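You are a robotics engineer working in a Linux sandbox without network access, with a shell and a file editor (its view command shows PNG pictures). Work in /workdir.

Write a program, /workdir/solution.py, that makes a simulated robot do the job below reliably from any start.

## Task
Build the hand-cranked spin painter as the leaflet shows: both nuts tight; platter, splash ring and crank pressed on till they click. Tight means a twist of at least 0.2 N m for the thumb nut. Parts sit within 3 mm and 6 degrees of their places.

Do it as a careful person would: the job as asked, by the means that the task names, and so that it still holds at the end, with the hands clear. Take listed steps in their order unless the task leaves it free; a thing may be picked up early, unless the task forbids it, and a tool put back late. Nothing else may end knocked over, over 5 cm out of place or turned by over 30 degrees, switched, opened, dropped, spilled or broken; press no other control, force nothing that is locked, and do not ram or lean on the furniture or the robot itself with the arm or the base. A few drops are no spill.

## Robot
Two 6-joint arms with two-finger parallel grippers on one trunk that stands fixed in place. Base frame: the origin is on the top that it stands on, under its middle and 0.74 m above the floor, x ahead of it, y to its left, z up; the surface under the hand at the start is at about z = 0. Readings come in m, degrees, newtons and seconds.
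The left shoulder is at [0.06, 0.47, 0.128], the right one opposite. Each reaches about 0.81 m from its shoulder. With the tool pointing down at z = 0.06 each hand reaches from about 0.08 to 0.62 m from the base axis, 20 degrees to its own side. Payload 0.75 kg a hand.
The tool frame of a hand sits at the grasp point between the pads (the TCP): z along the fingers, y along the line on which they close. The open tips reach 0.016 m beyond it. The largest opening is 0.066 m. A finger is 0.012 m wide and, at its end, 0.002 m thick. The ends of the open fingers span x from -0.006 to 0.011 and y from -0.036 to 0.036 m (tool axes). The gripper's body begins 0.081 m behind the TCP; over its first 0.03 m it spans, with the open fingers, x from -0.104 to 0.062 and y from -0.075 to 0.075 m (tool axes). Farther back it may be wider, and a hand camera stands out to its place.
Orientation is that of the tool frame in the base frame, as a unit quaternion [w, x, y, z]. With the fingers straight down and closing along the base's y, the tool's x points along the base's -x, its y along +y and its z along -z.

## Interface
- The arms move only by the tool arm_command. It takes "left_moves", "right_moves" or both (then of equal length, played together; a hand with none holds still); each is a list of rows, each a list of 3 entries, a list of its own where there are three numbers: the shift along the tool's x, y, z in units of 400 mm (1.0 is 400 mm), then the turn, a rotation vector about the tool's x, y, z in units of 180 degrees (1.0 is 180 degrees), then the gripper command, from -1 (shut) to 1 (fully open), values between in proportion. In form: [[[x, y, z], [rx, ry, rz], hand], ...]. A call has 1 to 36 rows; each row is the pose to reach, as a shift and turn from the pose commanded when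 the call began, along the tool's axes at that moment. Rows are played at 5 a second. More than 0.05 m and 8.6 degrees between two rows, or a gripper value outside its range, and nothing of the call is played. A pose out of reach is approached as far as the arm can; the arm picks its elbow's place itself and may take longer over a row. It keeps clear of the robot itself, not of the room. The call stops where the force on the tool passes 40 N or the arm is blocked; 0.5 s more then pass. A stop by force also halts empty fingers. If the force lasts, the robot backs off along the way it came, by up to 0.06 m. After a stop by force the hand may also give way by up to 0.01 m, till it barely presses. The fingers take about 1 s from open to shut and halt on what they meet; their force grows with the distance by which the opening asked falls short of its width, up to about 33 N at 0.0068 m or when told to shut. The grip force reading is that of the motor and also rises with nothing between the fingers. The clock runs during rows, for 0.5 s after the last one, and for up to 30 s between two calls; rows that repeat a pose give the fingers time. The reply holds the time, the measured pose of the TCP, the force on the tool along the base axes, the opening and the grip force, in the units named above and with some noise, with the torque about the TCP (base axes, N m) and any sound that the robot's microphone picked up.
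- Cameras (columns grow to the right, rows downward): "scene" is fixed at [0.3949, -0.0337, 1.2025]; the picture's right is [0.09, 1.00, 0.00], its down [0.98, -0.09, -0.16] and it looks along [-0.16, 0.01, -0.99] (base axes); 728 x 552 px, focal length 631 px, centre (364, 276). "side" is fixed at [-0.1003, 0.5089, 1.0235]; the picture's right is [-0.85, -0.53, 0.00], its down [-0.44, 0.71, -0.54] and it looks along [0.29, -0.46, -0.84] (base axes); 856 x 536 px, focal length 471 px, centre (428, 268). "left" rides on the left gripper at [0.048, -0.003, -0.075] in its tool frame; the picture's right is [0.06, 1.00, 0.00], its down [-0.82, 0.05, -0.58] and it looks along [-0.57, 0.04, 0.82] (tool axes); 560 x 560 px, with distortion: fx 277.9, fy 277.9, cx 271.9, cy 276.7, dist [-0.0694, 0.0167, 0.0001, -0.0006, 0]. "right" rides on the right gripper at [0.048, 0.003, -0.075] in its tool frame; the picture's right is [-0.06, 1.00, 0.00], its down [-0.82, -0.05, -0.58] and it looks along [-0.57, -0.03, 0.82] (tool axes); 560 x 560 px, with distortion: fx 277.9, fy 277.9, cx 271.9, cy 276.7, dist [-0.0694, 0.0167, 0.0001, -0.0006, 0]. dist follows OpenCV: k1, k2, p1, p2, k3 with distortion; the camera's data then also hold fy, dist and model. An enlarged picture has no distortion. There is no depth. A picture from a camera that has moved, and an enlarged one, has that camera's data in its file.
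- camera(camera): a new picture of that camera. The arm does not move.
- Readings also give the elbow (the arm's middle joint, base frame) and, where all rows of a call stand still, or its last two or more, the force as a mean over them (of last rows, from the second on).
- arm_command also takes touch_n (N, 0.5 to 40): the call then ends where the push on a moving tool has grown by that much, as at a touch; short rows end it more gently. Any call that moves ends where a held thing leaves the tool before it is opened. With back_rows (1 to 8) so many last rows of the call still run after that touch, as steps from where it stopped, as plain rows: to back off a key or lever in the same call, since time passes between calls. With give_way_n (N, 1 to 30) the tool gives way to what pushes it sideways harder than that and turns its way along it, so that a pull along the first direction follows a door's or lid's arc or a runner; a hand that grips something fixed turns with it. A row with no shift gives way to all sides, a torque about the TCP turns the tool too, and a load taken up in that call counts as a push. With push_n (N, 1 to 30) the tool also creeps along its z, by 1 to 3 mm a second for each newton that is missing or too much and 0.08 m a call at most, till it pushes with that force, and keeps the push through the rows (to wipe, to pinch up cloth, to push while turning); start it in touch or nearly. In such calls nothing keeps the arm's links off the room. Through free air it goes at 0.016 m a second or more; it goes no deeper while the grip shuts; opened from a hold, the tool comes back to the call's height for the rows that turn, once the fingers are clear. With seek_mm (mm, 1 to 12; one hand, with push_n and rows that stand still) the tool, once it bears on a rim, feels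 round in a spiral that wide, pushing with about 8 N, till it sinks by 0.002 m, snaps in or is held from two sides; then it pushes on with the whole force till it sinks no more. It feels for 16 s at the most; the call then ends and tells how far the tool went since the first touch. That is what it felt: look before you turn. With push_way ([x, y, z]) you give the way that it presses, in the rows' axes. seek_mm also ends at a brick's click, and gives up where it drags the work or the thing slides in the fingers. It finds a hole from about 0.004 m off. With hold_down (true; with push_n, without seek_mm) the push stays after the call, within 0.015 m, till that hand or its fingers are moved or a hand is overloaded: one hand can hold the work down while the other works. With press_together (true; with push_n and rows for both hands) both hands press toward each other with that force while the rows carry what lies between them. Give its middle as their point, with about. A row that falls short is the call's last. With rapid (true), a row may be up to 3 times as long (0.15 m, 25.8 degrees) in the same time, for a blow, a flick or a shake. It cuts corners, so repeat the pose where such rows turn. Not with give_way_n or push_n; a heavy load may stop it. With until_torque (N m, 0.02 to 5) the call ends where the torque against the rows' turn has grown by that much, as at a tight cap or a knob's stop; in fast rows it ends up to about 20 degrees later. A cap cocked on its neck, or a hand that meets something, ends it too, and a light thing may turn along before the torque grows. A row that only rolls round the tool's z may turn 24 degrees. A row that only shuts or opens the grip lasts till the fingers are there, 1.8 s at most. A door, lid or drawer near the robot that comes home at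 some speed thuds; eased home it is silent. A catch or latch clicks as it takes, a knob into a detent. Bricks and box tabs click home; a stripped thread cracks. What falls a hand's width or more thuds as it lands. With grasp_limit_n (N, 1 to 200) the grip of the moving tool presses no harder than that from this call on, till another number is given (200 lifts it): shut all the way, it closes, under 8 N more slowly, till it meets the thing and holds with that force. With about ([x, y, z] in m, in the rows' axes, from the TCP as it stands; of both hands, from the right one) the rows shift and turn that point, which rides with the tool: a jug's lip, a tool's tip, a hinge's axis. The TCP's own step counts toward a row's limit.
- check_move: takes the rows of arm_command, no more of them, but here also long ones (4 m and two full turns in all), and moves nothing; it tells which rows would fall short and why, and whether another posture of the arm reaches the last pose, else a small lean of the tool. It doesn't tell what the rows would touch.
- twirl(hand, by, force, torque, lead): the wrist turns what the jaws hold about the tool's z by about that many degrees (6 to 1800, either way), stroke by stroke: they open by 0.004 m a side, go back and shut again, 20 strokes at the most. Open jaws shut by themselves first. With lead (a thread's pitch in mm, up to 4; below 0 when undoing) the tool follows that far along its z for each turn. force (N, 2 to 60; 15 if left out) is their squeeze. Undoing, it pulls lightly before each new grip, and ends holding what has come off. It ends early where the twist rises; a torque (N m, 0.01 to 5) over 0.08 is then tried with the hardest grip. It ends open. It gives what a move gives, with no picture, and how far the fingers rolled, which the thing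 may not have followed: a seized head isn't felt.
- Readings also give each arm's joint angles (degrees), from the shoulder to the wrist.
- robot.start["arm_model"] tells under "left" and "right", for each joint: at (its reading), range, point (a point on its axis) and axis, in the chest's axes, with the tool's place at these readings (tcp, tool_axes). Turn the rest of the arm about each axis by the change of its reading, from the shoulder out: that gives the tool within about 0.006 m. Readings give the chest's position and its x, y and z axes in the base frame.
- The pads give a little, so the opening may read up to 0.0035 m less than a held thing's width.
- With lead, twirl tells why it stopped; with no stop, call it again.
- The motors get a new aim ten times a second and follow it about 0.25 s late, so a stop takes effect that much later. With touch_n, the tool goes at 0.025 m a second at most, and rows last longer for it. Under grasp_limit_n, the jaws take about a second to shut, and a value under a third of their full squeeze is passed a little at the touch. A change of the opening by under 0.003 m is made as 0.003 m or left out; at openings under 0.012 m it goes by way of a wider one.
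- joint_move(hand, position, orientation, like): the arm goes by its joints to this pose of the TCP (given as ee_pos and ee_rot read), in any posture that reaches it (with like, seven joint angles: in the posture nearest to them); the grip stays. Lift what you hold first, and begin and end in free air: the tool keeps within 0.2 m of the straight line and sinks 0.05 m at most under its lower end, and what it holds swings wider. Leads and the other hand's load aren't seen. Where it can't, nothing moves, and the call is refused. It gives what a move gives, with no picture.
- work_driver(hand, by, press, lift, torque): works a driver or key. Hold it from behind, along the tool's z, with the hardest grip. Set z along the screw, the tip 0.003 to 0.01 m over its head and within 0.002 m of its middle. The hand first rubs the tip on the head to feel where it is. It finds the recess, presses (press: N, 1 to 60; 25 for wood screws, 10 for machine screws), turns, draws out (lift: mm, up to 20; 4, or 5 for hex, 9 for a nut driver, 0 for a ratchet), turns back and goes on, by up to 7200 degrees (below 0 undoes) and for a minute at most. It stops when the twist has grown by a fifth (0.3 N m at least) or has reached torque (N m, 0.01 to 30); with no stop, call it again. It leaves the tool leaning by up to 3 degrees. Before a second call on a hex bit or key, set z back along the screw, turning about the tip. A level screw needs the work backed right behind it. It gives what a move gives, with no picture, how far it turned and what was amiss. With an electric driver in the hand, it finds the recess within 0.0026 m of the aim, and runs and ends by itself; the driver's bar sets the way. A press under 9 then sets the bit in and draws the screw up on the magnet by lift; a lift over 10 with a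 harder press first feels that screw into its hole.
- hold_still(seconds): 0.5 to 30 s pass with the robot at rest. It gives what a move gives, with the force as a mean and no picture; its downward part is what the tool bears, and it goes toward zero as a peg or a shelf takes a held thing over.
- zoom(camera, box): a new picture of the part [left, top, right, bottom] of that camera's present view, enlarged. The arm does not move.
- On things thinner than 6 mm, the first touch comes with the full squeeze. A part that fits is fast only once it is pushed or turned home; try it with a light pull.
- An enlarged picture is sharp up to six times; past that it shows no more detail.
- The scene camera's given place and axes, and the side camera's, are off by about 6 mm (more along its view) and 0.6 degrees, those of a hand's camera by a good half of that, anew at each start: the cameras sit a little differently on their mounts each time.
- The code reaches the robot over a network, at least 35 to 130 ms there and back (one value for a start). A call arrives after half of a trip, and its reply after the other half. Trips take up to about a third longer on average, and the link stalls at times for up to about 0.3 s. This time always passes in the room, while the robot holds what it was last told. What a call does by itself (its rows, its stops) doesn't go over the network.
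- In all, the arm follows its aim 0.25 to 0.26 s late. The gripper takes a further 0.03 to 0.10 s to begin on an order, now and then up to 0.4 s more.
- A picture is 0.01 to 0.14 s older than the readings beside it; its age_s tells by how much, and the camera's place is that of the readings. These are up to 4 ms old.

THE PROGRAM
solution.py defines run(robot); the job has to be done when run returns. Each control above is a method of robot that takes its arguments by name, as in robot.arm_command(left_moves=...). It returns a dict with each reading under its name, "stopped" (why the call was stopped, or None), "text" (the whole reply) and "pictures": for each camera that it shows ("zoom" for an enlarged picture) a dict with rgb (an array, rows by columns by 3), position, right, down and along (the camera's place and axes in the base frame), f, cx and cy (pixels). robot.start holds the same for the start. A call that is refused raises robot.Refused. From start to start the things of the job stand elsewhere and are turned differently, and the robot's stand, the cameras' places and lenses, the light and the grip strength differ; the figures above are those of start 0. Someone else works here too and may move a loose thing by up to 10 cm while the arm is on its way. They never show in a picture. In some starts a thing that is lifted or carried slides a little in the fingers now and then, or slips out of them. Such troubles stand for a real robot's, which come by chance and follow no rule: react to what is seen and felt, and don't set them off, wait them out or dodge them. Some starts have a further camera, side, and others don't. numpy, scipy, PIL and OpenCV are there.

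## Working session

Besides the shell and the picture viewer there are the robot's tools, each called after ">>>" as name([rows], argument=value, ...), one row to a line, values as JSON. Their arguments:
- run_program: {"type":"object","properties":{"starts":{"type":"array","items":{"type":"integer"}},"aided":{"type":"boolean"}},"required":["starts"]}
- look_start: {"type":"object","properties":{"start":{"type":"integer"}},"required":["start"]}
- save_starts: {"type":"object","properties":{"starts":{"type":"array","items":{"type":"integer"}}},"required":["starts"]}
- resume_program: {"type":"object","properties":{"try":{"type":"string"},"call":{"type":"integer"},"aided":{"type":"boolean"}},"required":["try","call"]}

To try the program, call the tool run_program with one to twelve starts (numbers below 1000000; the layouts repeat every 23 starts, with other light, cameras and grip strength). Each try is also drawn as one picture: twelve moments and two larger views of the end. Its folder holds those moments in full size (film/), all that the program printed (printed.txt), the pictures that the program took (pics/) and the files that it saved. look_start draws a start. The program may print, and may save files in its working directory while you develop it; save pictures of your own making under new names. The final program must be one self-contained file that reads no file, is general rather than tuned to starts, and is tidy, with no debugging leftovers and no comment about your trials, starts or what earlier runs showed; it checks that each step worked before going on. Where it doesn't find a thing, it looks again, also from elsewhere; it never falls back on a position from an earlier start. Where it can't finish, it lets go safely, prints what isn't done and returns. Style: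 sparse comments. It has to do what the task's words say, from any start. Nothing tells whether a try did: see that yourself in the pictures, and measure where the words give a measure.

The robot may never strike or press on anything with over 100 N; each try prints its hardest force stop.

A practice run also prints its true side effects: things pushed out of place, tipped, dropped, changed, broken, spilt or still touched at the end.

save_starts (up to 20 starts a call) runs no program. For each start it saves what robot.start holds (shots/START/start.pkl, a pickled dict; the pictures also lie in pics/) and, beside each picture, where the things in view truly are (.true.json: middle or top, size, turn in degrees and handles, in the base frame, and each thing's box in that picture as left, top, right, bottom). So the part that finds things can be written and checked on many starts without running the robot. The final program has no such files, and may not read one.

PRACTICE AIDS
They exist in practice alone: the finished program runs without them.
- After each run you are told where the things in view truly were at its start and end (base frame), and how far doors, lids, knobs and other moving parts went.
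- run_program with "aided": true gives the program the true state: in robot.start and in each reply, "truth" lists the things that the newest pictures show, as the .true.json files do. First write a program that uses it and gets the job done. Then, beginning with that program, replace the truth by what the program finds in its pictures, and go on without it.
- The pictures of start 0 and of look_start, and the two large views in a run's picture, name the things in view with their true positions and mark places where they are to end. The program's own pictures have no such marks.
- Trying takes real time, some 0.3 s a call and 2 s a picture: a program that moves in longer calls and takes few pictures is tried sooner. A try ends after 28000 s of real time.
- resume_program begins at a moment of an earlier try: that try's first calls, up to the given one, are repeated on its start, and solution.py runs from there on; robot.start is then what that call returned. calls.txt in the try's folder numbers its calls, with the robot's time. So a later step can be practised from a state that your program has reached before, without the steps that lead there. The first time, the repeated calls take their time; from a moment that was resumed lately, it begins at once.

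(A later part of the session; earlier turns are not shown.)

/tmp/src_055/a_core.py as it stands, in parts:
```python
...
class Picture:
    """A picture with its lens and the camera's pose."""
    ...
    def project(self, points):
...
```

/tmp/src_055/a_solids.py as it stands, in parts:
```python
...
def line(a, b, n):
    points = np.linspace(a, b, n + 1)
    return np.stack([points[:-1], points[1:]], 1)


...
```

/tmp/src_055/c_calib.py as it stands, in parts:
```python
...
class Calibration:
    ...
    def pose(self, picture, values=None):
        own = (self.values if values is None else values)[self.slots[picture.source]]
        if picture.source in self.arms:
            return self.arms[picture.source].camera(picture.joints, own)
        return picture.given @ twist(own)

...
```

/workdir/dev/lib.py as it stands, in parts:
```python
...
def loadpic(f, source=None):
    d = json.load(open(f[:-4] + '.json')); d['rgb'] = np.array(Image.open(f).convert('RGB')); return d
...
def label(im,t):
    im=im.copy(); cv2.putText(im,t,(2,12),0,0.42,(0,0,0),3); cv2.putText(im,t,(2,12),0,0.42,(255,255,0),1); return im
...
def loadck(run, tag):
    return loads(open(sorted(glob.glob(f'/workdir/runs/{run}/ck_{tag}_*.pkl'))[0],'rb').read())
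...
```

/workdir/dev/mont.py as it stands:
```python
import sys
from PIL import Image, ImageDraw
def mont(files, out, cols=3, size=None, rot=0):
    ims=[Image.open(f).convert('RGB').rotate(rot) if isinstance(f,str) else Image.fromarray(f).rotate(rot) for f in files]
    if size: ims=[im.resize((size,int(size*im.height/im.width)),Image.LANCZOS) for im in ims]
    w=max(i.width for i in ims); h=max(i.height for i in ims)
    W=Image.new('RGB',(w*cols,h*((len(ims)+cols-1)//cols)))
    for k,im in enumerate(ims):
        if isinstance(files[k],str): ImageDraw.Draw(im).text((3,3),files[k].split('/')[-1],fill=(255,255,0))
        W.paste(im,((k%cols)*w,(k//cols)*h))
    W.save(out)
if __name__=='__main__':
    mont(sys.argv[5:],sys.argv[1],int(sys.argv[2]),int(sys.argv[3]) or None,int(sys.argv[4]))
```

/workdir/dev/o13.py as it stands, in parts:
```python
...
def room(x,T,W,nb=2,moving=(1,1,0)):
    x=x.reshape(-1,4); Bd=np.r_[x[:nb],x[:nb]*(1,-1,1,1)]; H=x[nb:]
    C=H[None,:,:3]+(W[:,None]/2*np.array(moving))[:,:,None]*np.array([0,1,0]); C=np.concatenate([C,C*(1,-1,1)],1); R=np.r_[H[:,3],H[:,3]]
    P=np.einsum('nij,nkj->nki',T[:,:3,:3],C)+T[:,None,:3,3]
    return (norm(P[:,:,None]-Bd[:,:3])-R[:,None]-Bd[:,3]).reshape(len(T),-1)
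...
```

```bash
cd /workdir; cat src/h_survey.py; cat dev/o16.py dev/o14.py
```

```text
# ---------------------------------------------------------------- surveying the table

class Survey:
    """Calibrates the arms and keeps track of where the parts are."""

    # Hand poses for the left arm: place, yaw, pitch and roll. The right arm mirrors them.
    HIGH_VIEWS = [(0.30, 0.30, 0.18, 30, 0, 0), (0.30, 0.28, 0.17, 120, -10, 0), (0.22, 0.12, 0.2, 40, -20, 0)]
    LOW_VIEWS = [(0.19, 0.17, 0.14, 150, 0, 15), (0.16, 0.07, 0.14, 60, 20, 0), (0.18, 0.0, 0.135, 0, -10, -12),
                 (0.28, 0.02, 0.14, 100, 0, 0), (0.32, 0.25, 0.14, -50, 5, 10)]

    def __init__(self, robot):
        self.robot = robot
        self.arms = {side: Arm(robot, side) for side in ("left", "right")}
        self.fixed = {camera: Picture(data, camera) for camera, data in robot.start["pictures"].items()
                      if camera not in self.arms}
        self.calibration = Calibration(self.arms, self.fixed)
        self.room = Room(self.arms.values())
        self.tones, self.active, self.upset, self.missed = {}, None, set(), []

    @property
    def work(self):
        return [part for part in self.room.parts if part.fitted]

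    def part(self, kind):
        parts = [part for part in self.room.parts if part.kind is kind]
        return max(parts, key=lambda part: (part.fitted, part.score), default=None)

    def relief(self, *skip):
        return Relief([part for part in self.room.parts if part not in skip
                       and (part.fitted or part.score > LIKELY and not part.perched)])

    def screens(self, *skip):
        return [solid for part in self.relief(*skip).parts for solid in part.solids]

    def go(self, arm, goal, width=None, load=(), by=None):
        if not reachable(goal):
            raise Failed("a pose is out of reach")
        if self.active not in (None, arm):
            self.park()
        self.active = arm
        grip, widest = width and arm.opening(width), max(arm.width, width or 0)
        cramped = width and min(arm.foot_room(q, widest) for q in (arm.q, goal)) < 10 * MM
        if cramped:
            arm.travel([arm.q], arm.opening(widest := min(arm.width, width)))
        stops = [goal] if by is None or not reachable(by) else [by, goal]
        way = self.room.route(arm, stops[0], widest, load)
        reply = arm.travel(way + stops[1:], None if cramped else grip, self.room.pace(arm, goal))
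        if reply["stopped"] or norm(arm.tool()[:3, 3] - arm.tool(goal)[:3, 3]) > 0.025:
            arm.adrift = True
            raise Failed("the arm did not get where it was sent")
        if cramped:
            arm.play([arm.aim], grip)

    @staticmethod
    def parked(arm):
        return arm.joints(tool_pose((0.36, 0.88 * arm.shoulder[1], 0.24), 0))

    def park(self):
        if self.active:
            self.go(self.active, self.parked(self.active), Arm.OPEN)
            self.active = None

    def fixed_view(self, camera, box=None):
        if box is None:
            data = self.robot.camera(camera=camera)["pictures"][camera]
        else:
            data = self.robot.zoom(camera=camera, box=[int(b) for b in box])["pictures"]["zoom"]
        picture = Picture(data, camera)
        picture.T, picture.table = self.calibration.pose(picture), self.tones.get(camera)
        picture.masks = placed([solid for arm in self.arms.values() for solid in arm.solids()], inv(picture.T))
        return picture

    def overview(self):
        """Whole and enlarged views of the work area from the fixed cameras."""
        pictures = [self.fixed_view(camera) for camera in self.fixed]
        area = np.mgrid[-0.05:0.66:0.03, -0.62:0.56:0.03, 0:1].reshape(3, -1).T
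        for whole in list(pictures):
            uv = whole.project(area)
            uv = uv[whole.inside(uv)]
            low, size = uv.min(0), np.ptp(uv, axis=0)
            count = 3 if whole.source == "scene" else 2
            for corner in itertools.product(np.linspace(0, 1 - 1.2 / count, count), repeat=2):
                tile = low + size * corner, low + size * np.add(corner, 1.2 / count)
                if np.all((uv > tile[0]) & (uv < tile[1]), 1).mean() > 0.04:
                    pictures.append(self.fixed_view(whole.source, np.concatenate(tile)))
        return pictures

    def hand_view(self, arm, target=None, radius=0.0):
        """A picture from the hand's camera, enlarged to this radius round a target."""
        box = None
        if target is not None:
            whole = arm.lens
            whole.T = arm.camera()
            half = np.clip(whole.f * radius / norm(target - whole.eye), whole.size[0] / 12, whole.size[0] / 2)
            middle = np.clip(whole.project(target), half, whole.size - half)
            box = *(middle - half), *(middle + half)
        picture = arm.look(box)
        picture.table = self.tones.get(arm.side)
        return picture

    def tour(self, arm, views):
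        side, pictures = np.sign(arm.shoulder[1]), []
        for x, y, z, yaw, pitch, roll in views:
            T = tool_pose((x, side * y, z), -side * yaw * DEG, pitch * DEG) @ turn(0, side * roll * DEG)
            q = arm.joints(T)
            if reachable(q) and self.room.clearance(arm, q, Arm.OPEN, self.room.obstacles()) > 0.02:
                with contextlib.suppress(Failed):
                    self.go(arm, q, Arm.OPEN)
                    arm.play([arm.aim])
                    pictures.append(self.hand_view(arm))
        return pictures

    def calibrate(self, pictures):
        for picture in pictures:
            self.calibration.add(picture)
        agreed = self.calibration.solve()
        for picture in pictures:
            picture.T = self.calibration.pose(picture)
        return agreed

    def set_tones(self, pictures):
        for source in {picture.source for picture in pictures} - set(self.tones):
            self.tones[source] = np.median([table_tone(picture) for picture in pictures if picture.source == source
                                            and picture.f < 1.2 * min(p.f for p in pictures if p.source == source)], 0)
        for picture in pictures:
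            picture.table = self.tones[picture.source]

    def prepare(self):
        for arm in self.arms.values():
            arm.travel([self.parked(arm)], 1.0)
        pictures = self.overview()
        self.set_tones(pictures)
        self.calibrate(pictures)
        self.room.leaflet = find_leaflet(pictures[:len(self.fixed)])
        for arm, views in itertools.product(self.arms.values(), (self.HIGH_VIEWS, self.LOW_VIEWS)):
            toured = self.tour(arm, views)
            agreed = self.calibrate(toured)
            pictures += toured
        self.park()
        if min(agreed.values()) < 4:
            raise Failed("the arms could not be calibrated")
        for picture in pictures:
            picture.T = self.calibration.pose(picture)
        self.set_tones(pictures)
        self.calibration.views.clear()
        self.take_stock(pictures, [*KIT, WASHER_REST])
        self.search(KIT)
        if any(self.part(kind) is None for kind in (BASE, BRIDGE)):
            raise Failed("the base or the bridge plate is not found")
        self.part(BASE).fitted = True
        if self.part(BRIDGE).support:
            self.room.parts.append(Part(BRIDGE_REST, shift(z=-self.part(BRIDGE).T[2, 3]) @ self.part(BRIDGE).T, 9.0))

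    def stacked(self, a, b):
        """Whether one of two parts may lie on or in the other."""
        return a.kind is not b.kind and any(
            under.kind is STACKS.get(part.kind) or part.perched or part.kind in self.upset and under.kind is RING
            for part, under in ((a, b), (b, a)))

    def take_stock(self, pictures, kinds):
        """Adds the parts that these pictures show; where two claim one spot, the larger and surer one stays."""
        built = [solid for part in self.work for solid in part.solids]
        relief = self.relief(*(part for part in self.room.parts if part.kind in self.upset and not part.fitted))
        plate = self.part(BRIDGE)
        hints = {kind: [plate.T @ shift(x * MM, 0, 8 * MM) for x in range(-150, 151, 20) if abs(x - SMALL) > 15]
                 for kind in self.upset & {COLLAR, WASHER} if plate}  # These are as white as the plate.
        seen = ranked([s for picture in pictures for s in sightings(picture, kinds, self.upset, built, relief, hints)])
        seen = [Part(*s) for s in seen if s[2] > 0.42]
        for part, missed in itertools.product(seen, self.missed):
            part.score *= 0.55 if part.kind is missed.kind and norm((part.T - missed.T)[:3, 3]) < 15 * MM else 1.0
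        for a, b in itertools.combinations([part for part in seen if part.support is WASHER_REST and part.score > SURE], 2):
            x, y, _ = (a.T - b.T)[:3, 3]
            if abs(np.hypot(x, y) - 52 * MM) < 3 * MM:  # Two washers show where their rest is, which they largely hide.
                seen.append(Part(WASHER_REST, flat(*(a.T + b.T)[:2, 3] / 2, 0.0, np.arctan2(y, x)), min(a.score, b.score)))
        claims = sorted(self.room.parts + seen, key=lambda part: (not part.fitted, -part.score * part.kind.radius ** 0.2))
        taken, kept = self.room.taken(), []
        for part in claims:
            outline = part.footprint
            if not part.fitted:
                if any(overlap(outline, other) > 0.6 for other in taken) or any(
                        overlap(outline, theirs) > (0.05 if part.kind is other.kind else 0.3)
                        for other, theirs in kept if not self.stacked(part, other)):
                    continue
                if part.support is WASHER_REST and part.score < 2 and not any(
                        other.kind is WASHER_REST and overlap(outline, other.footprint) > 0.5 for other in claims):
                    continue
            kept.append((part, outline))
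        self.room.parts = [part for part, _ in kept]
        inwards = 0.075 if self.work else 0.0  # Parts are laid out well clear of the walls, but may be moved nearer.
        self.room.spread += [part.T[1, 3] - np.sign(part.T[1, 3]) * inwards for part in self.room.parts if part.score > SURE]

    def outlooks(self):
        """Pictures of the table from ever more places."""
        self.park()
        yield self.overview()
        for arm in self.arms.values():
            yield self.tour(arm, [(0.3, 0.16, 0.24, 0, 0, 0)]) + self.overview()
        for arm, bearing in itertools.product(self.arms.values(), range(-25, 110, 32)):
            ahead = np.array([np.cos(bearing * DEG), -np.sin(bearing * DEG)])
            yield self.tour(arm, [(*(abs(arm.shoulder[:2]) + out * ahead), 0.2, bearing, pitch, 0)
                                  for out, pitch in ((0.28, -35), (0.44, -10))])

    def search(self, wanted, sure=SURE):
        """Looks until so many parts of each kind are known with some certainty."""
        def missing():
            return [kind for kind, count in wanted.items()
                    if sum(part.kind is kind and part.score > sure for part in self.room.parts) < count]

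        outlooks = self.outlooks()
        while missing() and (pictures := next(outlooks, None)) is not None:
            self.take_stock(pictures, [*missing(), WASHER_REST])
from lib import *
run='055_start20'; ws=loadck(run,7); print(sorted(np.round(ws.room.spread,3))[:3]); a=ws.arms['right']
log=FakeRobot('/workdir/runs/'+run).log
for i,(name,kw,r) in enumerate(log):
    if 'right_ee_pos' in r and (400<i+1<460 or 622<i+1<630) and ('right_moves' in kw or kw.get('hand')=='right'):
        a.read(r); sh,el,wr,to=a.frames(a.q); P=apply(sh,UPPER_ARM.hull)
        print(i+1,name,len(kw.get('right_moves',[])),(a.q/DEG).round(),'elbow',el[:3,3]/MM,'ymin %.0f'%(P[:,1].min()/MM),'tool',to[:3,3]/MM,'leant' in r['text'],r['stopped'] and r['stopped'][:20], 'aim' )
from lib import *
def fresh(run,ck):
    ws=loadck(run,ck); r=Room(ws.arms.values()); ws.room.feet,ws.room.body=r.feet,r.body; ws.room.tried=[]; return ws
if __name__=='__main__':
  for run,ck,kind in (('055_start18',2,COLLAR),('055_start39',7,SPACER)):
    ws=fresh(run,ck); seat=SEATS[ck]; ws.search=lambda *a:None; arm=ws.arms['right']
    for k in range(3):
        t=time.time(); p=ws.plan(seat); q=arm.joints(p.pick.tool)
        print('   foot %.1f %.1f  clear %.1f %.1f  %.1fs'%(arm.foot_room(q,p.grip.opening)/MM,arm.foot_room(p.pick.hover,p.grip.opening)/MM,ws.room.clearance(arm,q,p.grip.opening,ws.room.obstacles(p.part))/MM,ws.room.clearance(arm,p.pick.hover,p.grip.opening,ws.room.obstacles(p.part))/MM,time.time()-t))
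        arm.q=p.place.hover; way=ws.room.route(arm,p.pick.hover,p.grip.opening); path=arm.rows(way,arm.q,0.01)
        print('   there',len(way),'%.1f'%(min(arm.foot_room(x,p.grip.opening) for x in path)/MM),[tuple(((arm.tool(x)[:3,3]-arm.shoulder*(1,1,0))/MM).round().astype(int).tolist()) for x in way])
```

```bash
cd /workdir; grep -l "leant on" runs/*/dbg.txt runs/*/printed.txt runs/*/calls.txt 2>/dev/null; grep -h -m3 "leant on" runs/055_start20/dbg.txt | cut -c1-600; ls runs/055_start20 | head -40; cat dev/lib.py; ls shots | head -50
```

```text
runs/008_start0/dbg.txt
runs/010_start1/dbg.txt
runs/010_start3/dbg.txt
runs/055_start20/dbg.txt
 408    [arm_command] the right upper arm leant on something, up to 37 N | stopped in row 20 (right hand): the arm was blocked (upper arm on something outside); the commanded pose is now the measured one
 411    [arm_command] the right upper arm leant on something, up to 43 N | stopped in row 3 (right hand): the arm was blocked (upper arm on something outside); the commanded pose is now the measured one
 433    [arm_command] the right upper arm leant on something, up to 39 N | stopped in row 20 (right hand): the arm was blocked (upper arm on something outside); the commanded pose is now the measured one
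calls.txt
ck_0_69.pkl
ck_10_684.pkl
ck_11_716.pkl
ck_12_848.pkl
ck_13_1006.pkl
ck_14_1055.pkl
ck_15_1129.pkl
ck_16_1166.pkl
ck_17_1218.pkl
ck_18_1283.pkl
ck_1_111.pkl
ck_2_151.pkl
ck_3_195.pkl
ck_4_240.pkl
ck_5_284.pkl
ck_6_322.pkl
ck_7_380.pkl
ck_8_525.pkl
ck_9_624.pkl
dbg.txt
film
film.png
fits.pkl
log.pkl
pics
printed.txt
solution.py
truths.pkl
import sys, glob, json, pickle, os
from PIL import Image
for _f in sorted(glob.glob('/workdir/src/*.py')): exec(compile(open(_f).read(), _f, 'exec'))
np.set_printoptions(precision=2, suppress=True, linewidth=220)
def loadpic(f, source=None):
    d = json.load(open(f[:-4] + '.json')); d['rgb'] = np.array(Image.open(f).convert('RGB')); return d
class FakeRobot:
    def __init__(s, run):
        s.start, s.log = pickle.load(open(run + '/log.pkl', 'rb'))
        s.start['pictures'] = {f.split('_')[-1][:-4]: loadpic(f) for f in glob.glob(run + '/pics/000_*.png')}
def picfiles(run):
    return [f for f in sorted(glob.glob(run + '/pics/*.png'), key=lambda f: int(f.split('/')[-1].split('_')[0])) if not f.split('/')[-1].startswith('000_')]
from mont import mont
def unpack(d):
    p = Picture.__new__(Picture); p.__dict__.update(d); return p
def loadviews(run):
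    out, arms = pickle.load(open(run + '/views.pkl', 'rb'))
    return [(n, unpack(d)) for n, d in out], arms
def replay(run, n=None):
    """pictures of a run, in order, with joints"""
    rb = FakeRobot(run); arms = {s: Arm(rb, s) for s in ('left', 'right')}; fs = iter(picfiles(run)); out = []; last = rb.start
    for i, (name, kw, r) in enumerate(rb.log):
        if name in ('camera', 'zoom'):
            p = Picture(loadpic(next(fs)), kw['camera']); p.call = i + 1
            if p.source in arms:
                a = arms[p.source]; p.joints = a.solve(p.given @ inv(a.mount)); p.masks = placed(fingers(last[p.source + '_grip_width']), inv(a.mount))
            out.append(p)
            if n and len(out) >= n: break
        else: last = r
    return rb, arms, out
def overlay(p,solids,others=(),scale=1,col=(0,255,255),im=None):
    if im is None: im=cv2.resize(p.rgb,None,fx=scale,fy=scale,interpolation=cv2.INTER_CUBIC)
    pts,_=outline(list(solids),p,others)
    for u in p.project(pts): cv2.circle(im,tuple(np.round(((u+.5)*scale-.5)*16).astype(int)),13,col,-1,cv2.LINE_AA,4)
    return im
KINDS=[*KIT,WASHER_REST,BRIDGE_REST]
dbg=print
KN={k.name:k for k in KINDS}; KN['spinner base']=BASE
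def truth_pose(t):
    return flat(t['centre'][0],t['centre'][1],t['foot_top_z'][0],t['yaw']*DEG)
def loadpics(run):
    out=[]
    for d in pickle.load(open(run+'/pics.pkl','rb')):
        p=unpack(d); p.masks=getattr(p,'masks',[]); out.append(p)
    return out
def crop(p,at,r,size=200):
    uv=p.project(np.array(at)); h=p.f*r/norm(np.array(at)-p.eye); s=size/(2*h)
    return cv2.warpAffine(p.rgb,np.float32([[s,0,size/2-s*uv[0]],[0,s,size/2-s*uv[1]]]),(size,size),flags=cv2.INTER_CUBIC)
def label(im,t):
    im=im.copy(); cv2.putText(im,t,(2,12),0,0.42,(0,0,0),3); cv2.putText(im,t,(2,12),0,0.42,(255,255,0),1); return im
def show(run,kind,T,r=None):
    ims=[]
    for k,p in enumerate(loadpics(run)):
        if in_sight(p,T[None,:3,3].copy(),[])[0]:
            U,sc=judge(kind,T,p,0.008); pts=np.concatenate([apply(U@s.at,s.core) for s in kind.coloured])
            t=np.median(sample(p.tones,p.project(pts)),0)-p.table
            ims.append(label(crop(p,T[:3,3],r or kind.radius*1.8),'%d %.2f %.2f|%.1f %.2f %.2f'%(k,sc,colour_share(kind,U,p),t.mean(),t[0]-t[1],t[1]-t[2])))
    return ims
exec(open('/workdir/dev/devwrap.py').read().split('_pic_init')[0]); dbg=print
def picfile(run, call):
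    return None
def loadfits(run):
    run='/workdir/runs/'+run
    fits=loads(open(run+'/fits.pkl','rb').read()); files=picfiles(run)
    npic=max(f['picture'].no for f in fits)
    log=pickle.load(open(run+'/log.pkl','rb'))[1]; total=sum(n in('camera','zoom') for n,_,_ in log)
    for f in fits:
        p=f['picture']
        if p.rgb is None:
            p.file=files[len(files)-total+p.no-1]; p.rgb=np.array(Image.open(p.file).convert('RGB')); p.__dict__.pop('tones',None)
    return fits
def viewfits(run, ids, out='v/f.png', cols=3, size=500, plain=False):
    fits=loadfits(run); ims=[]
    for i in ids:
        f=fits[i]; p=f['picture']; sc=size/p.rgb.shape[1]
        im=cv2.resize(p.rgb,None,fx=sc,fy=sc,interpolation=cv2.INTER_AREA if sc<1 else cv2.INTER_CUBIC)
        if not plain: im=overlay(p,placed(f['solids'],f['out'][0]),f['others'],sc,im=im)
        ims.append(label(im,'%d %s %.2f'%(i,f['by'][0],f['out'][1])))
    mont(ims,'/workdir/'+out,min(cols,len(ims)))
def loadck(run, tag):
    return loads(open(sorted(glob.glob(f'/workdir/runs/{run}/ck_{tag}_*.pkl'))[0],'rb').read())
def plot(series, title='', xr=(-1,1), yr=(-2,2), size=(380,300)):
    im=np.full((size[1],size[0],3),255,np.uint8); X=lambda x:int((x-xr[0])/(xr[1]-xr[0])*size[0]); Y=lambda y:int((yr[1]-y)/(yr[1]-yr[0])*size[1])
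    for k in np.linspace(0,1,5):
        x=xr[0]+k*(xr[1]-xr[0]); y=yr[0]+k*(yr[1]-yr[0]); cv2.line(im,(X(x),0),(X(x),size[1]),(200,)*3); cv2.line(im,(0,Y(y)),(size[0],Y(y)),(200,)*3)
    for (xs,ys),col in zip(series,((255,0,0),(0,0,255),(0,160,0),(200,130,0),(0,0,0),(200,0,200))):
        for x,y in zip(xs,ys): cv2.circle(im,(X(np.clip(x,*xr)),Y(np.clip(y,*yr))),2,col,-1)
    cv2.putText(im,f'{title} x{xr} y{yr}',(3,12),0,0.4,(0,0,0)); return im
class Knob(Round): pass
def shots(run, ws, first, last):
    """The pictures of these calls, posed with the calibration of a checkpoint."""
    d='/workdir/runs/'+run; log=pickle.load(open(d+'/log.pkl','rb'))[1]; files=picfiles(d)
    total=sum(n in('camera','zoom') for n,_,_ in log); fs=iter(files[len(files)-total:]); out=[]
    class R:
        def camera(s,camera): return {'pictures':{camera:s.data}}
        def zoom(s,camera,box): return {'pictures':{'zoom':s.data}}
    rb=ws.robot=R()
    for a in ws.arms.values(): a.robot=rb
    for i,(name,kw,r) in enumerate(log[:last]):
        if name in('camera','zoom'):
            f=next(fs)
            if i+1<first: continue
            rb.data=loadpic(f); c=kw['camera']
            if c in ws.arms: p=ws.arms[c].look(kw.get('box')); p.table=ws.tones[c]
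            else: p=ws.fixed_view(c,kw.get('box'))
            p.call=i+1; out.append(p)
        elif i+1>first-30:
            for a in ws.arms.values():
                if a.side+'_ee_pos' in r: a.read(r)
    return out
0
1
10
11
2
3
4
5
6
7
8
9
```

```bash
cd /workdir/dev; export PYTHONPATH=.:$PYTHONPATH; python o16.py | cut -c1-200
```

```text
[np.float64(-0.489), np.float64(-0.384), np.float64(-0.293)]
405 arm_command 12 [ 58.  13.  91.  -1.  75. -28.] elbow [ 131.07 -365.32  407.53] ymin -509 tool [ 287.89 -119.93  135.67] False None aim
408 arm_command 20 [ 65. -21. 142.  -1.  59.  -8.] elbow [  40.04 -521.7   429.28] ymin -605 tool [ 148.17 -289.92   76.72] True stopped in row 20 (r aim
409 joint_move 0 [ 65. -21. 142.  -1.  59.  -8.] elbow [  40.02 -521.74  429.27] ymin -606 tool [ 148.38 -289.53   76.81] False None aim
410 arm_command 4 [ 65. -21. 142.  -1.  59.  -8.] elbow [  40.04 -521.69  429.28] ymin -605 tool [ 148.39 -289.49   76.91] False None aim
411 arm_command 3 [ 65. -21. 139.  -2.  65.  -8.] elbow [  40.03 -521.8   429.26] ymin -606 tool [ 148.99 -289.     93.78] True stopped in row 3 (ri aim
412 joint_move 0 [ 65. -21. 139.  -2.  65.  -8.] elbow [  40.09 -521.77  429.27] ymin -606 tool [ 149.05 -288.9    93.79] False None aim
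413 arm_command 11 [ 11. -11. 100.  -1.  90.  14.] elbow [  64.32 -470.08  434.46] ymin -533 tool [ 359.84 -413.76  239.84] False None aim
430 arm_command 16 [ 58.  13.  92.  -1.  75. -58.] elbow [ 129.44 -367.14  408.61] ymin -509 tool [ 286.11 -120.21  135.96] False None aim
433 arm_command 20 [ 65. -21. 142.  -1.  60.  19.] elbow [  39.86 -521.75  429.26] ymin -606 tool [ 148.98 -288.27   78.8 ] True stopped in row 20 (r aim
434 joint_move 0 [ 65. -21. 142.  -1.  60.  18.] elbow [  39.86 -521.74  429.26] ymin -606 tool [ 149.07 -288.09   78.9 ] False None aim
435 arm_command 4 [ 65. -21. 142.  -1.  60.  18.] elbow [  39.85 -521.79  429.25] ymin -606 tool [ 149.08 -287.99   78.99] False None aim
436 arm_command 3 [ 65. -21. 139.  -1.  65.  18.] elbow [  39.9  -521.79  429.26] ymin -606 tool [ 149.29 -287.3    94.78] True None aim
437 arm_command 10 [ 13.  -9. 100.  -3.  90.  15.] elbow [  71.78 -468.47  434.31] ymin -533 tool [ 361.89 -413.15  230.82] True None aim
454 arm_command 11 [57. 15. 93. -1. 74. 32.] elbow [ 136.22 -360.13  404.19] ymin -510 tool [ 289.78 -126.97  115.7 ] False None aim
457 arm_command 22 [ 66. -21. 146.  -1.  58. -36.] elbow [  40.72 -521.93  429.29] ymin -605 tool [ 138.15 -303.35   62.95] True None aim
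459 arm_command 1 [ 66. -21. 146.  -1.  58. -36.] elbow [  40.68 -522.01  429.27] ymin -606 tool [ 138.67 -302.94   63.42] True None aim
626 arm_command 24 [70. 54. 36.  0. 62.  1.] elbow [ 159.99 -211.8   259.98] ymin -496 tool [294.9  157.09  84.64] False None aim
627 joint_move 0 [70. 54. 36. -0. 62.  1.] elbow [ 160.39 -211.12  258.33] ymin -496 tool [295.45 155.8   81.02] False None aim
628 arm_command 4 [70. 54. 36.  0. 63.  1.] elbow [ 160.41 -211.27  258.61] ymin -496 tool [294.66 155.83  82.84] False None aim
629 arm_command 2 [70. 54. 31.  0. 67.  1.] elbow [ 160.64 -210.62  257.13] ymin -496 tool [295.43 157.49 109.33] False None aim
```

```bash
cd /workdir/dev; export PYTHONPATH=.:$PYTHONPATH; cat > o17.py <<'EOF'
from lib import *
import collections
runs={}
for d in sorted(glob.glob('/workdir/runs/0[45]*_start*')):
    s=int(d.split('start')[1])
    if glob.glob(d+'/ck_0_*.pkl') and os.path.exists(d+'/pics/000_scene.png'): runs[s%23]=d
ims=[]
for l in sorted(runs):
    d=runs[l]
    try: ws=loadck(d.split('/')[-1],0)
    except Exception as e: print(l,e); continue
    sp=np.array(ws.room.spread)
    print(l,d.split('/')[-1],'shoulders',ws.arms['left'].shoulder,ws.arms['right'].shoulder,'spread %.3f %.3f'%(sp.min(),sp.max()),'leaflet',ws.room.leaflet[:2,3])
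    p=Picture(loadpic(d+'/pics/000_scene.png'),'scene'); p.T=ws.calibration.pose(p)
    im=p.rgb.copy()
    for y in np.r_[np.arange(-0.7,-0.5,0.05),np.arange(0.55,0.71,0.05)]:
        for x in (0.0,0.3,0.6):
            u=p.project(np.array([[x,y,0.0],[x+0.03,y,0]]))
            cv2.line(im,tuple(u[0].round().astype(int)),tuple(u[1].round().astype(int)),(255,0,0) if abs(abs(y)-0.6)<1e-3 else (0,0,255),1)
    ims.append(label(cv2.resize(im,None,fx=0.66,fy=0.66,interpolation=cv2.INTER_AREA),str(l)))
mont(ims[:12],'/workdir/v/w1.png',4); mont(ims[12:],'/workdir/v/w2.png',4)
EOF
python o17.py
```

```text
0 052_start92 shoulders [0.06 0.47 0.13] [ 0.06 -0.47  0.13] spread -0.437 0.482 leaflet [ 0.48 -0.01]
1 052_start93 shoulders [0.06 0.47 0.13] [ 0.06 -0.47  0.13] spread -0.476 0.459 leaflet [0.53 0.02]
2 053_start94 shoulders [0.06 0.47 0.13] [ 0.06 -0.47  0.13] spread -0.429 0.496 leaflet [0.5  0.04]
3 053_start95 shoulders [0.06 0.47 0.13] [ 0.06 -0.47  0.13] spread -0.428 0.453 leaflet [0.54 0.02]
4 053_start96 shoulders [0.06 0.47 0.13] [ 0.06 -0.47  0.13] spread -0.475 0.421 leaflet [0.52 0.02]
5 053_start97 shoulders [0.06 0.47 0.13] [ 0.06 -0.47  0.13] spread -0.518 0.331 leaflet [ 0.54 -0.09]
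6 053_start98 shoulders [0.06 0.47 0.13] [ 0.06 -0.47  0.13] spread -0.464 0.495 leaflet [0.54 0.02]
7 053_start99 shoulders [0.06 0.47 0.13] [ 0.06 -0.47  0.13] spread -0.615 0.342 leaflet [ 0.53 -0.11]
8 052_start77 shoulders [0.06 0.47 0.13] [ 0.06 -0.47  0.13] spread -0.401 0.421 leaflet [0.53 0.03]
9 051_start78 shoulders [0.06 0.47 0.13] [ 0.06 -0.47  0.13] spread -0.548 0.338 leaflet [ 0.53 -0.08]
10 051_start79 shoulders [0.06 0.47 0.13] [ 0.06 -0.47  0.13] spread -0.420 0.445 leaflet [0.44 0.04]
11 052_start80 shoulders [0.06 0.47 0.13] [ 0.06 -0.47  0.13] spread -0.480 0.550 leaflet [0.54 0.01]
12 054_start12 shoulders [0.06 0.47 0.13] [ 0.06 -0.47  0.13] spread -0.639 0.303 leaflet [ 0.53 -0.18]
13 054_start13 shoulders [0.06 0.47 0.13] [ 0.06 -0.47  0.13] spread -0.443 0.453 leaflet [0.54 0.02]
14 054_start14 shoulders [0.06 0.47 0.13] [ 0.06 -0.47  0.13] spread -0.621 0.269 leaflet [ 0.54 -0.18]
15 054_start15 shoulders [0.06 0.47 0.13] [ 0.06 -0.47  0.13] spread -0.509 0.277 leaflet [ 0.54 -0.07]
16 055_start39 shoulders [0.06 0.47 0.13] [ 0.06 -0.47  0.13] spread -0.683 0.180 leaflet [ 0.54 -0.28]
17 054_start17 shoulders [0.06 0.47 0.13] [ 0.06 -0.47  0.13] spread -0.500 0.330 leaflet [ 0.54 -0.09]
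18 055_start18 shoulders [0.06 0.47 0.13] [ 0.06 -0.47  0.13] spread -0.704 0.315 leaflet [ 0.53 -0.18]
19 055_start19 shoulders [0.06 0.47 0.13] [ 0.06 -0.47  0.13] spread -0.603 0.339 leaflet [ 0.48 -0.14]
20 055_start20 shoulders [0.06 0.47 0.13] [ 0.06 -0.47  0.13] spread -0.489 0.481 leaflet [0.53 0.07]
21 055_start21 shoulders [0.06 0.47 0.13] [ 0.06 -0.47  0.13] spread -0.451 0.441 leaflet [0.53 0.02]
22 055_start22 shoulders [0.06 0.47 0.13] [ 0.06 -0.47  0.13] spread -0.475 0.428 leaflet [ 0.54 -0.08]
```

View /workdir/v/w1.png

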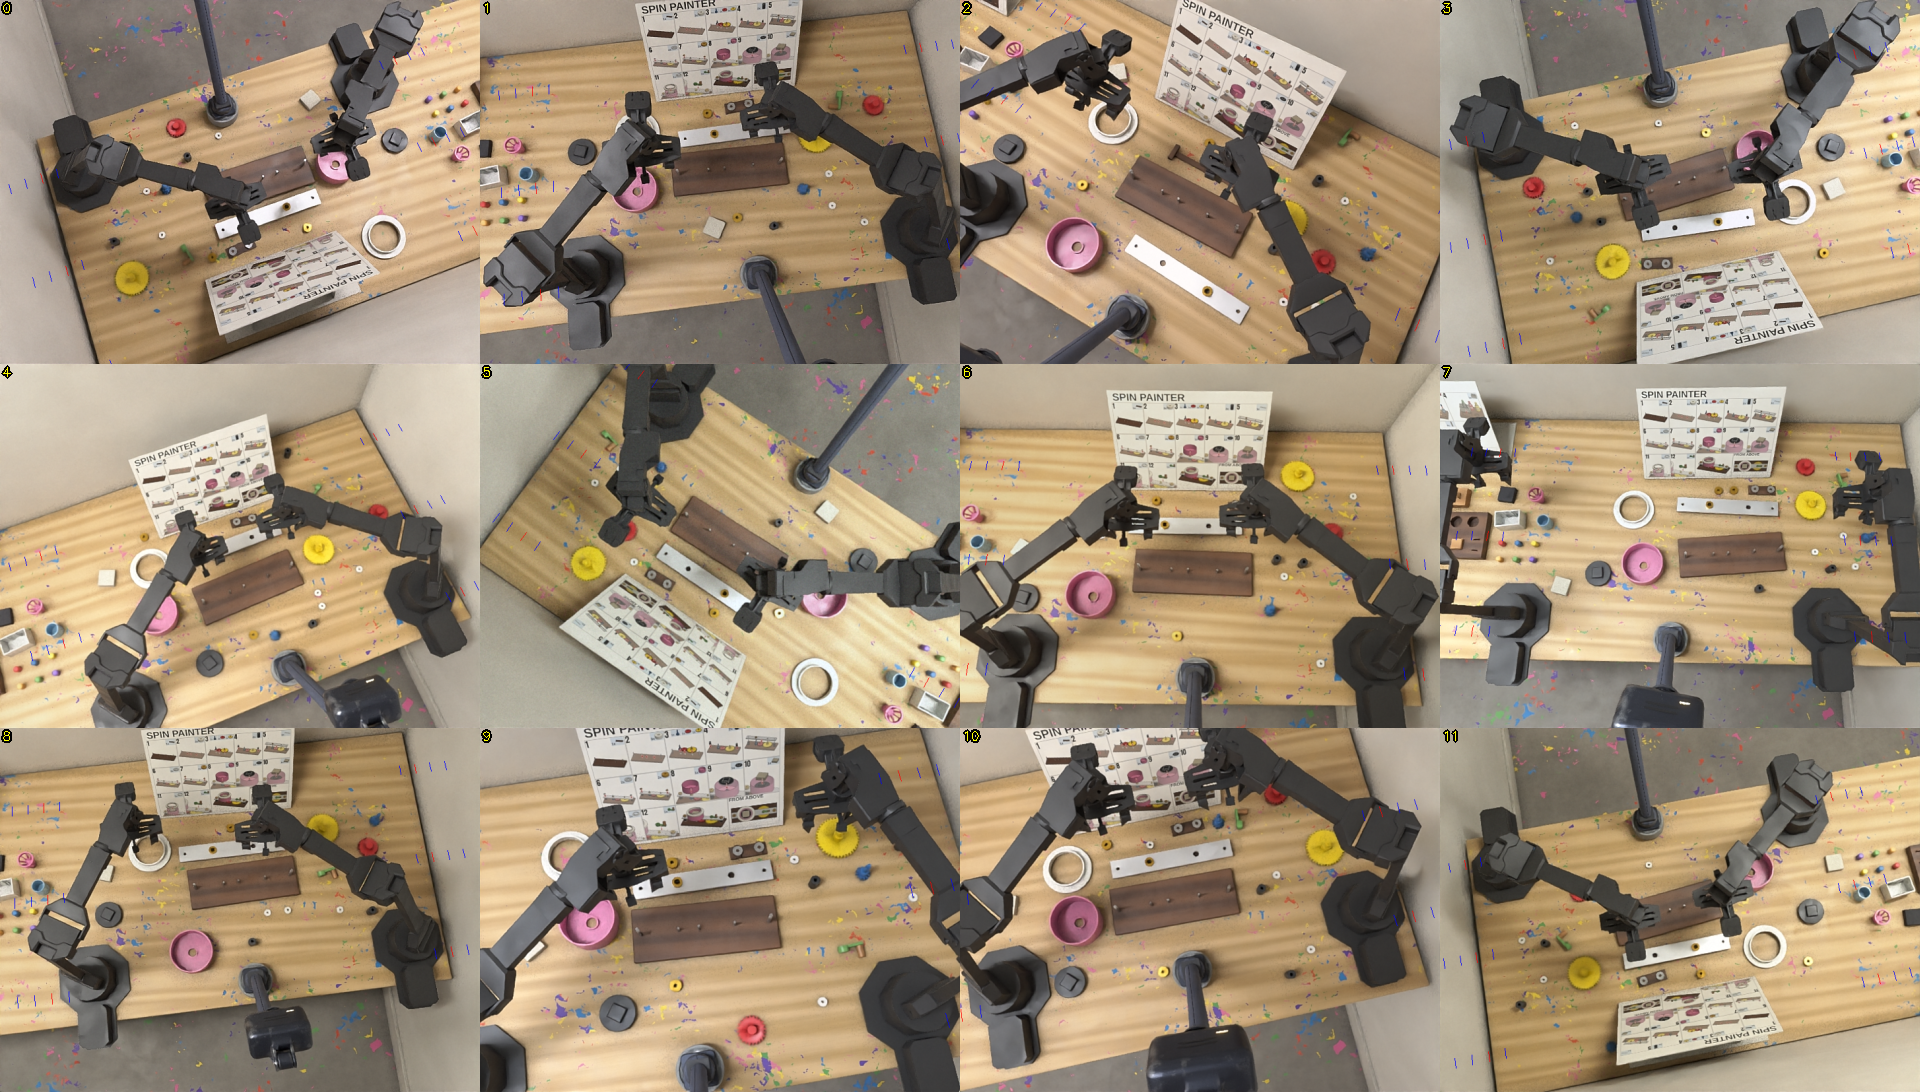

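View /workdir/v/w2.png

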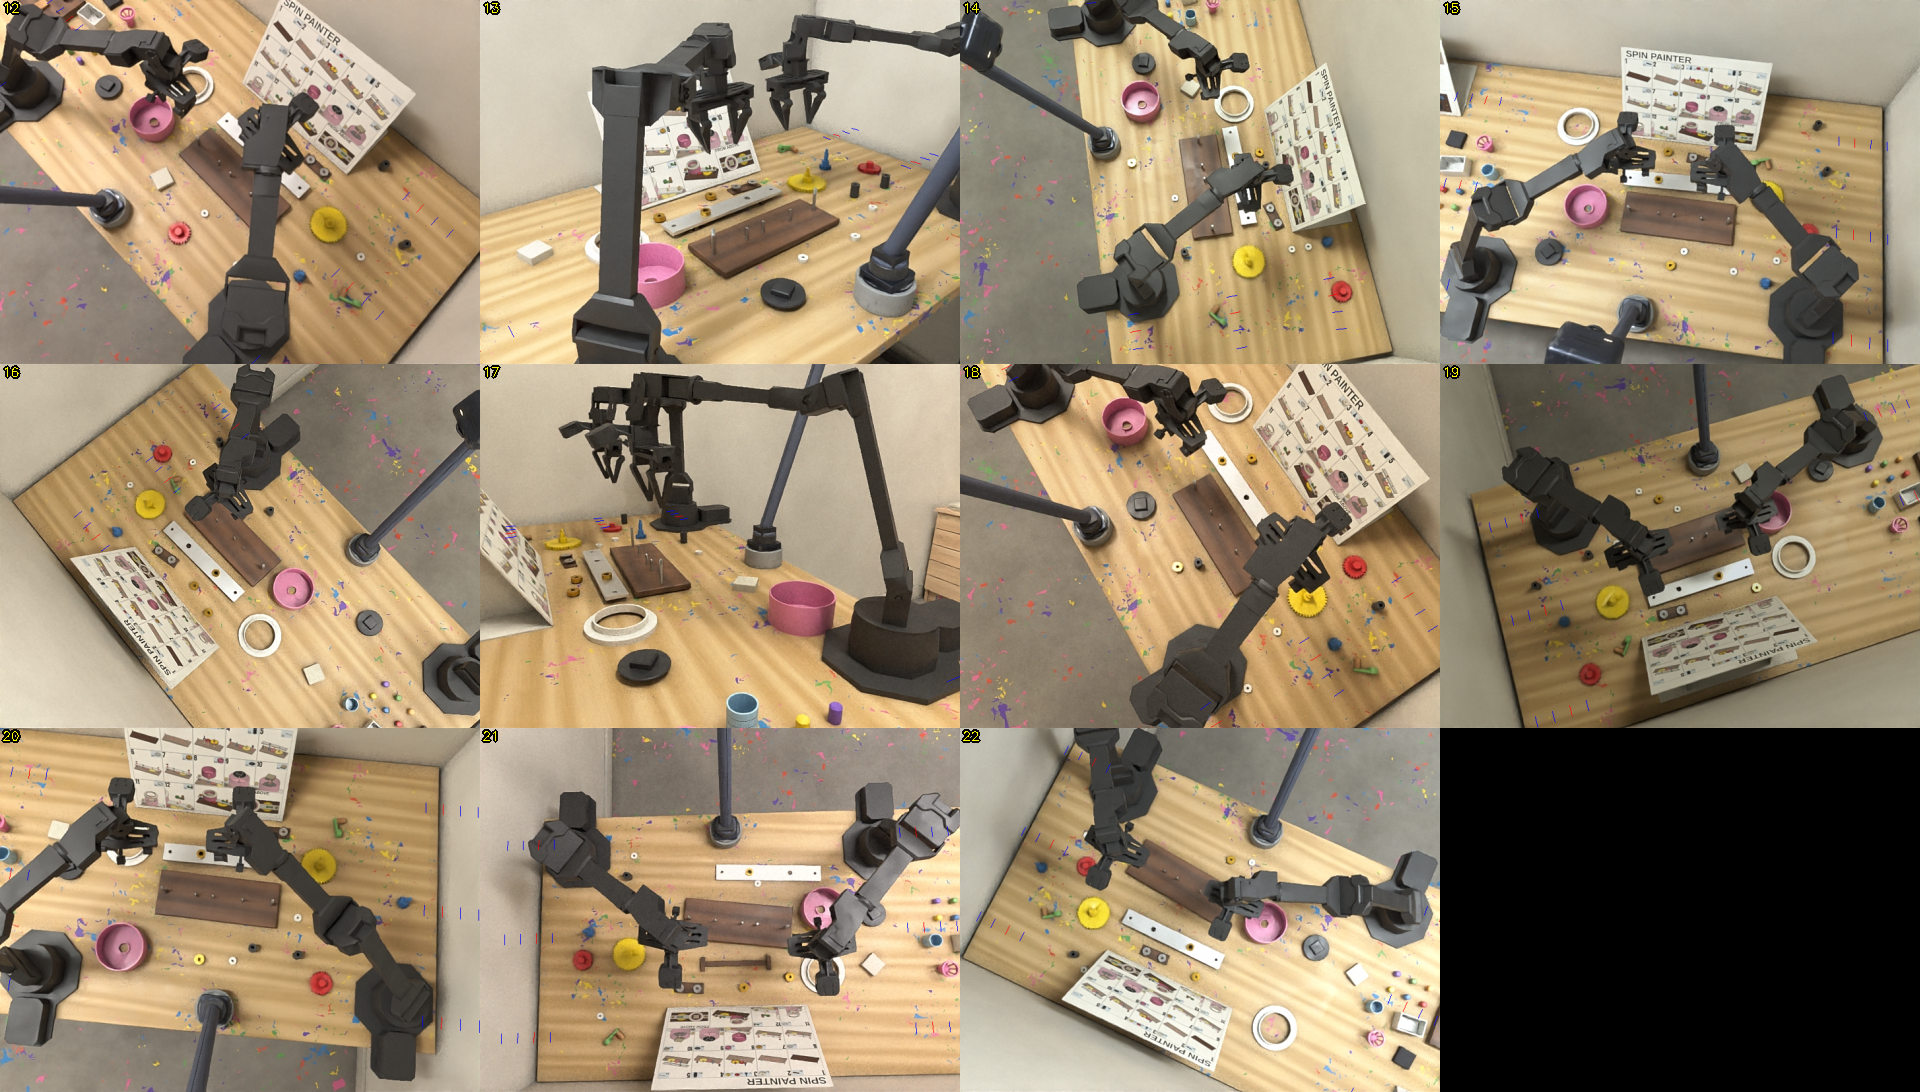

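```bash
cd /workdir; cat src/a_core.py | sed -n 1,159p; sed -n 1,80p src/f_find.py
```

```text
"""Builds the spin painter in the order of its leaflet.

The arms and cameras are first calibrated on the table's texture. Each part is
then found by fitting its shape to pictures, measured again in the hand, fitted,
and checked before the next one is fetched. Units: metres and radians.
"""
import collections
import contextlib
import copy
import functools
import itertools

import cv2
import numpy as np
from numpy.linalg import inv
from scipy.sparse.csgraph import dijkstra
from scipy.spatial import ConvexHull
from scipy.spatial.transform import Rotation

MM = 1e-3
DEG = np.pi / 180
UP = np.array([0.0, 0.0, 1.0])


class Failed(Exception):
    """A step did not work."""


TROUBLES = Failed, ArithmeticError, LookupError, RuntimeError, ValueError, cv2.error


# ---------------------------------------------------------------- geometry

def shift(x=0.0, y=0.0, z=0.0):
    T = np.eye(4)
    T[:3, 3] = x, y, z
    return T


def turn(axis, angle):
    """Rotation about axis 0, 1 or 2; a stack of them for an array of angles."""
    T = np.zeros(np.shape(angle) + (4, 4))
    i, j = (axis + 1) % 3, (axis + 2) % 3
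    T[..., 3, 3] = T[..., axis, axis] = 1
    T[..., i, i] = T[..., j, j] = np.cos(angle)
    T[..., j, i] = np.sin(angle)
    T[..., i, j] = -np.sin(angle)
    return T


def frame(R, p):
    T = np.eye(4)
    T[:3, :3], T[:3, 3] = R, p
    return T


def twist(v):
    return frame(cv2.Rodrigues(np.array(v[3:6], float))[0], v[:3])


def rotvec(T):
    return Rotation.from_matrix(T[:3, :3]).as_rotvec()


def difference(goal, T):
    """Shift and turn from a pose to a goal, in the base's axes."""
    return np.r_[goal[:3, 3] - T[:3, 3], rotvec(goal @ inv(T))]


def apply(T, points):
    return np.asarray(points) @ T[:3, :3].T + T[:3, 3]


def flat(x, y, z=0.0, yaw=0.0):
    return shift(x, y, z) @ turn(2, yaw)


def yaw_of(T):
    return np.arctan2(T[1, 0], T[0, 0])


def tilt_of(T):
    return np.arccos(np.clip(T[2, 2], -1, 1))


def wrap(angle, period=2 * np.pi):
    return (angle + period / 2) % period - period / 2


def norm(v):
    return np.linalg.norm(v, axis=-1)


def unit(v):
    return v / np.maximum(norm(v), 1e-12)[..., None]


def tool_pose(p, yaw, pitch=0.0):
    """Fingers down, camera looking towards yaw, fingers leaning that way by pitch."""
    return flat(*p, yaw) @ turn(1, np.pi - pitch)


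class Picture:
    """A picture with its lens and the camera's pose."""

    def __init__(self, data, source):
        self.source, self.rgb = source, data["rgb"]
        self.f, self.centre = data["f"], np.array([data["cx"], data["cy"]]) - 0.5
        self.dist = np.array(data.get("dist", np.zeros(5)), float)
        self.size = np.array(self.rgb.shape[1::-1])
        axes = np.array([data["right"], data["down"], data["along"]]).T
        self.given = frame(Rotation.from_matrix(axes).as_matrix(), data["position"])
        self.T, self.joints, self.table, self.masks = self.given, None, None, []

    def tones(self):
        return cv2.GaussianBlur(np.log(self.rgb.astype(np.float32) + 20), (0, 0), 0.7)

    @property
    def blinds(self):
        """The robot's own pieces that stand in the view."""
        return placed(self.masks, self.T)

    @property
    def eye(self):
        return self.T[:3, 3]

    def project(self, points):
        Y = (points - self.eye) @ self.T[:3, :3]
        x, y = np.moveaxis(Y[..., :2] / np.maximum(Y[..., 2:], 1e-3), -1, 0)
        k1, k2, p1, p2 = self.dist[:4]
        r = np.minimum(x * x + y * y, 3)
        g = 1 + k1 * r + k2 * r * r
        return self.centre + self.f * np.stack([x * g + 2 * p1 * x * y + p2 * (r + 2 * x * x),
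                                                y * g + 2 * p2 * x * y + p1 * (r + 2 * y * y)], -1)

    def rays(self, uv):
        """Directions, in the camera's frame, of these pixels."""
        n = (np.reshape(uv, (-1, 1, 2)) - self.centre) / self.f
        n = cv2.undistortPointsIter(n, np.eye(3), self.dist, None, None, (3, 20, 1e-9))
        return np.c_[n[:, 0], np.ones(len(n))]

    def ground(self, uv, z=0.0):
        return on_plane(self.T, self.rays(uv), z)

    def inside(self, uv, margin=3):
        return np.all((uv > margin) & (uv < self.size - 1 - margin), -1)


def on_plane(T, rays, z=0.0):
    d = rays @ T[:3, :3].T
    return T[:3, 3] + d * ((z - T[2, 3]) / np.minimum(d[:, 2], -1e-3))[:, None]


def sample(image, uv):
    grid = np.reshape(uv, (len(uv), -1, 2)).astype(np.float32)
    out = cv2.remap(image, grid, None, cv2.INTER_LINEAR, borderMode=cv2.BORDER_REPLICATE)
    return out.reshape(np.shape(uv)[:-1] + image.shape[2:])



# ---------------------------------------------------------------- finding parts

# Brightness, red over green and green over blue, as logarithms against the table: middle and tolerance.
PAINTS = {
    "table": ((-0.1, 0.0, 0.0), (0.7, 0.1, 0.12)),
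    "white": ((0.1, -0.15, -0.26), (0.7, 0.13, 0.15)),
    "cream": ((0.1, -0.13, -0.22), (0.7, 0.13, 0.13)),
    "black": ((-1.1, -0.11, -0.2), (0.85, 0.14, 0.17)),
    "sheen": ((-0.6, -0.14, -0.25), (1.1, 0.14, 0.18)),
    "brown": ((-0.65, 0.05, -0.13), (0.55, 0.13, 0.13)),
    "brass": ((-0.2, 0.03, 0.5), (0.9, 0.3, 0.36)),
    "bronze": ((-1.2, 0.12, 0.5), (0.6, 0.25, 0.35)),
    "yellow": ((-0.25, 0.0, 0.95), (0.8, 0.22, 0.5)),
    "red": ((-0.55, 0.72, -0.25), (0.8, 0.35, 0.25)),
    "blue": ((-0.75, -0.47, -0.57), (0.9, 0.28, 0.28)),
    "pink": ((-0.2, 0.33, -0.42), (0.8, 0.27, 0.22)),
    "green": ((-0.6, -0.42, 0.15), (0.9, 0.28, 0.28)),
}
WORK_AREA = np.array([[-0.14, -0.76], [0.74, 0.62]])


def table_tone(picture):
    spots = np.mgrid[0:0.5:0.01, -0.5:0.5:0.01, 0:1].reshape(3, -1).T
    tones = sample(picture.tones, picture.project(spots[in_sight(picture, spots, picture.blinds)]))
    return np.median(tones[(tones[:, 0] - tones[:, 2] > 0.15) & (tones[:, 1] > np.log(80))], 0)


def painted(picture, paint, points=None):
    """Where a picture has a paint's colour: at these points, or as a mask."""
    tones = picture.tones if points is None else sample(picture.tones, picture.project(points))
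    middle, tolerance = np.float32(PAINTS[paint])
    mix = np.float32([[1 / 3, 1, 0], [1 / 3, -1, 1], [1 / 3, 0, -1]])
    return ((((tones - picture.table) @ mix - middle) / tolerance) ** 2).sum(-1) < 1


def colour_share(kind, T, picture, others=()):
    points = np.concatenate([apply(T @ solid.at, solid.core) for solid in kind.coloured])
    knob = placed(kind.solids[len(kind.coloured):], T) if kind is CRANK else []
    seen = in_sight(picture, points, [*others, *picture.blinds, *knob])
    return np.any([painted(picture, paint, points[seen]) for paint in kind.paints], 0).mean() if seen.sum() > 3 else 0.0


def patches(mask, least):
    contours, nesting = cv2.findContours(mask.astype(np.uint8), cv2.RETR_CCOMP, cv2.CHAIN_APPROX_SIMPLE)
    return [c for k, c in enumerate(contours) if nesting[0, k, 3] < 0 and cv2.contourArea(c) > least]


def blobs(picture, paint):
    """Outlines of the patches of a paint, and of the lumps into which they part at their necks."""
    mask = cv2.morphologyEx(painted(picture, paint).astype(np.uint8), cv2.MORPH_OPEN, np.ones((2, 2), np.uint8))
    wholes = patches(mask, 30)
    depth = cv2.distanceTransform(cv2.fillPoly(mask, wholes, 1), cv2.DIST_L2, 5)
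    found = [cv2.convexHull(c).astype(np.float32) for c in wholes]
    for neck in (2, 4, 8, 14, 24, 40):
        lumps = patches(depth > neck, neck)
        for whole in wholes:
            own = [c for c in lumps if cv2.pointPolygonTest(whole, c[0, 0].tolist(), False) >= 0]
            if len(own) > 1:
                found += [cv2.convexHull(np.float32(c + circle(neck, 12)).reshape(-1, 2)) for c in own]
        wholes = lumps
    return found


def centroid(polygon):
    m = cv2.moments(polygon)
    return np.array([m["m10"], m["m01"]]) / max(m["m00"], 1e-9)


def guesses(kind, rests, blob, picture, count=6):
    """Poses in which a part would look about like this patch of colour."""
    area, middle = cv2.contourArea(blob), centroid(blob)
    found = []
    for rest in rests:
        points = apply(rest, kind.coloured_hull)
        height = points[:, 2].mean()
        spot = picture.ground(middle, height)[0] * (1, 1, 0)
        if np.any(spot[:2] < WORK_AREA[0]) or np.any(spot[:2] > WORK_AREA[1]):
            continue
```

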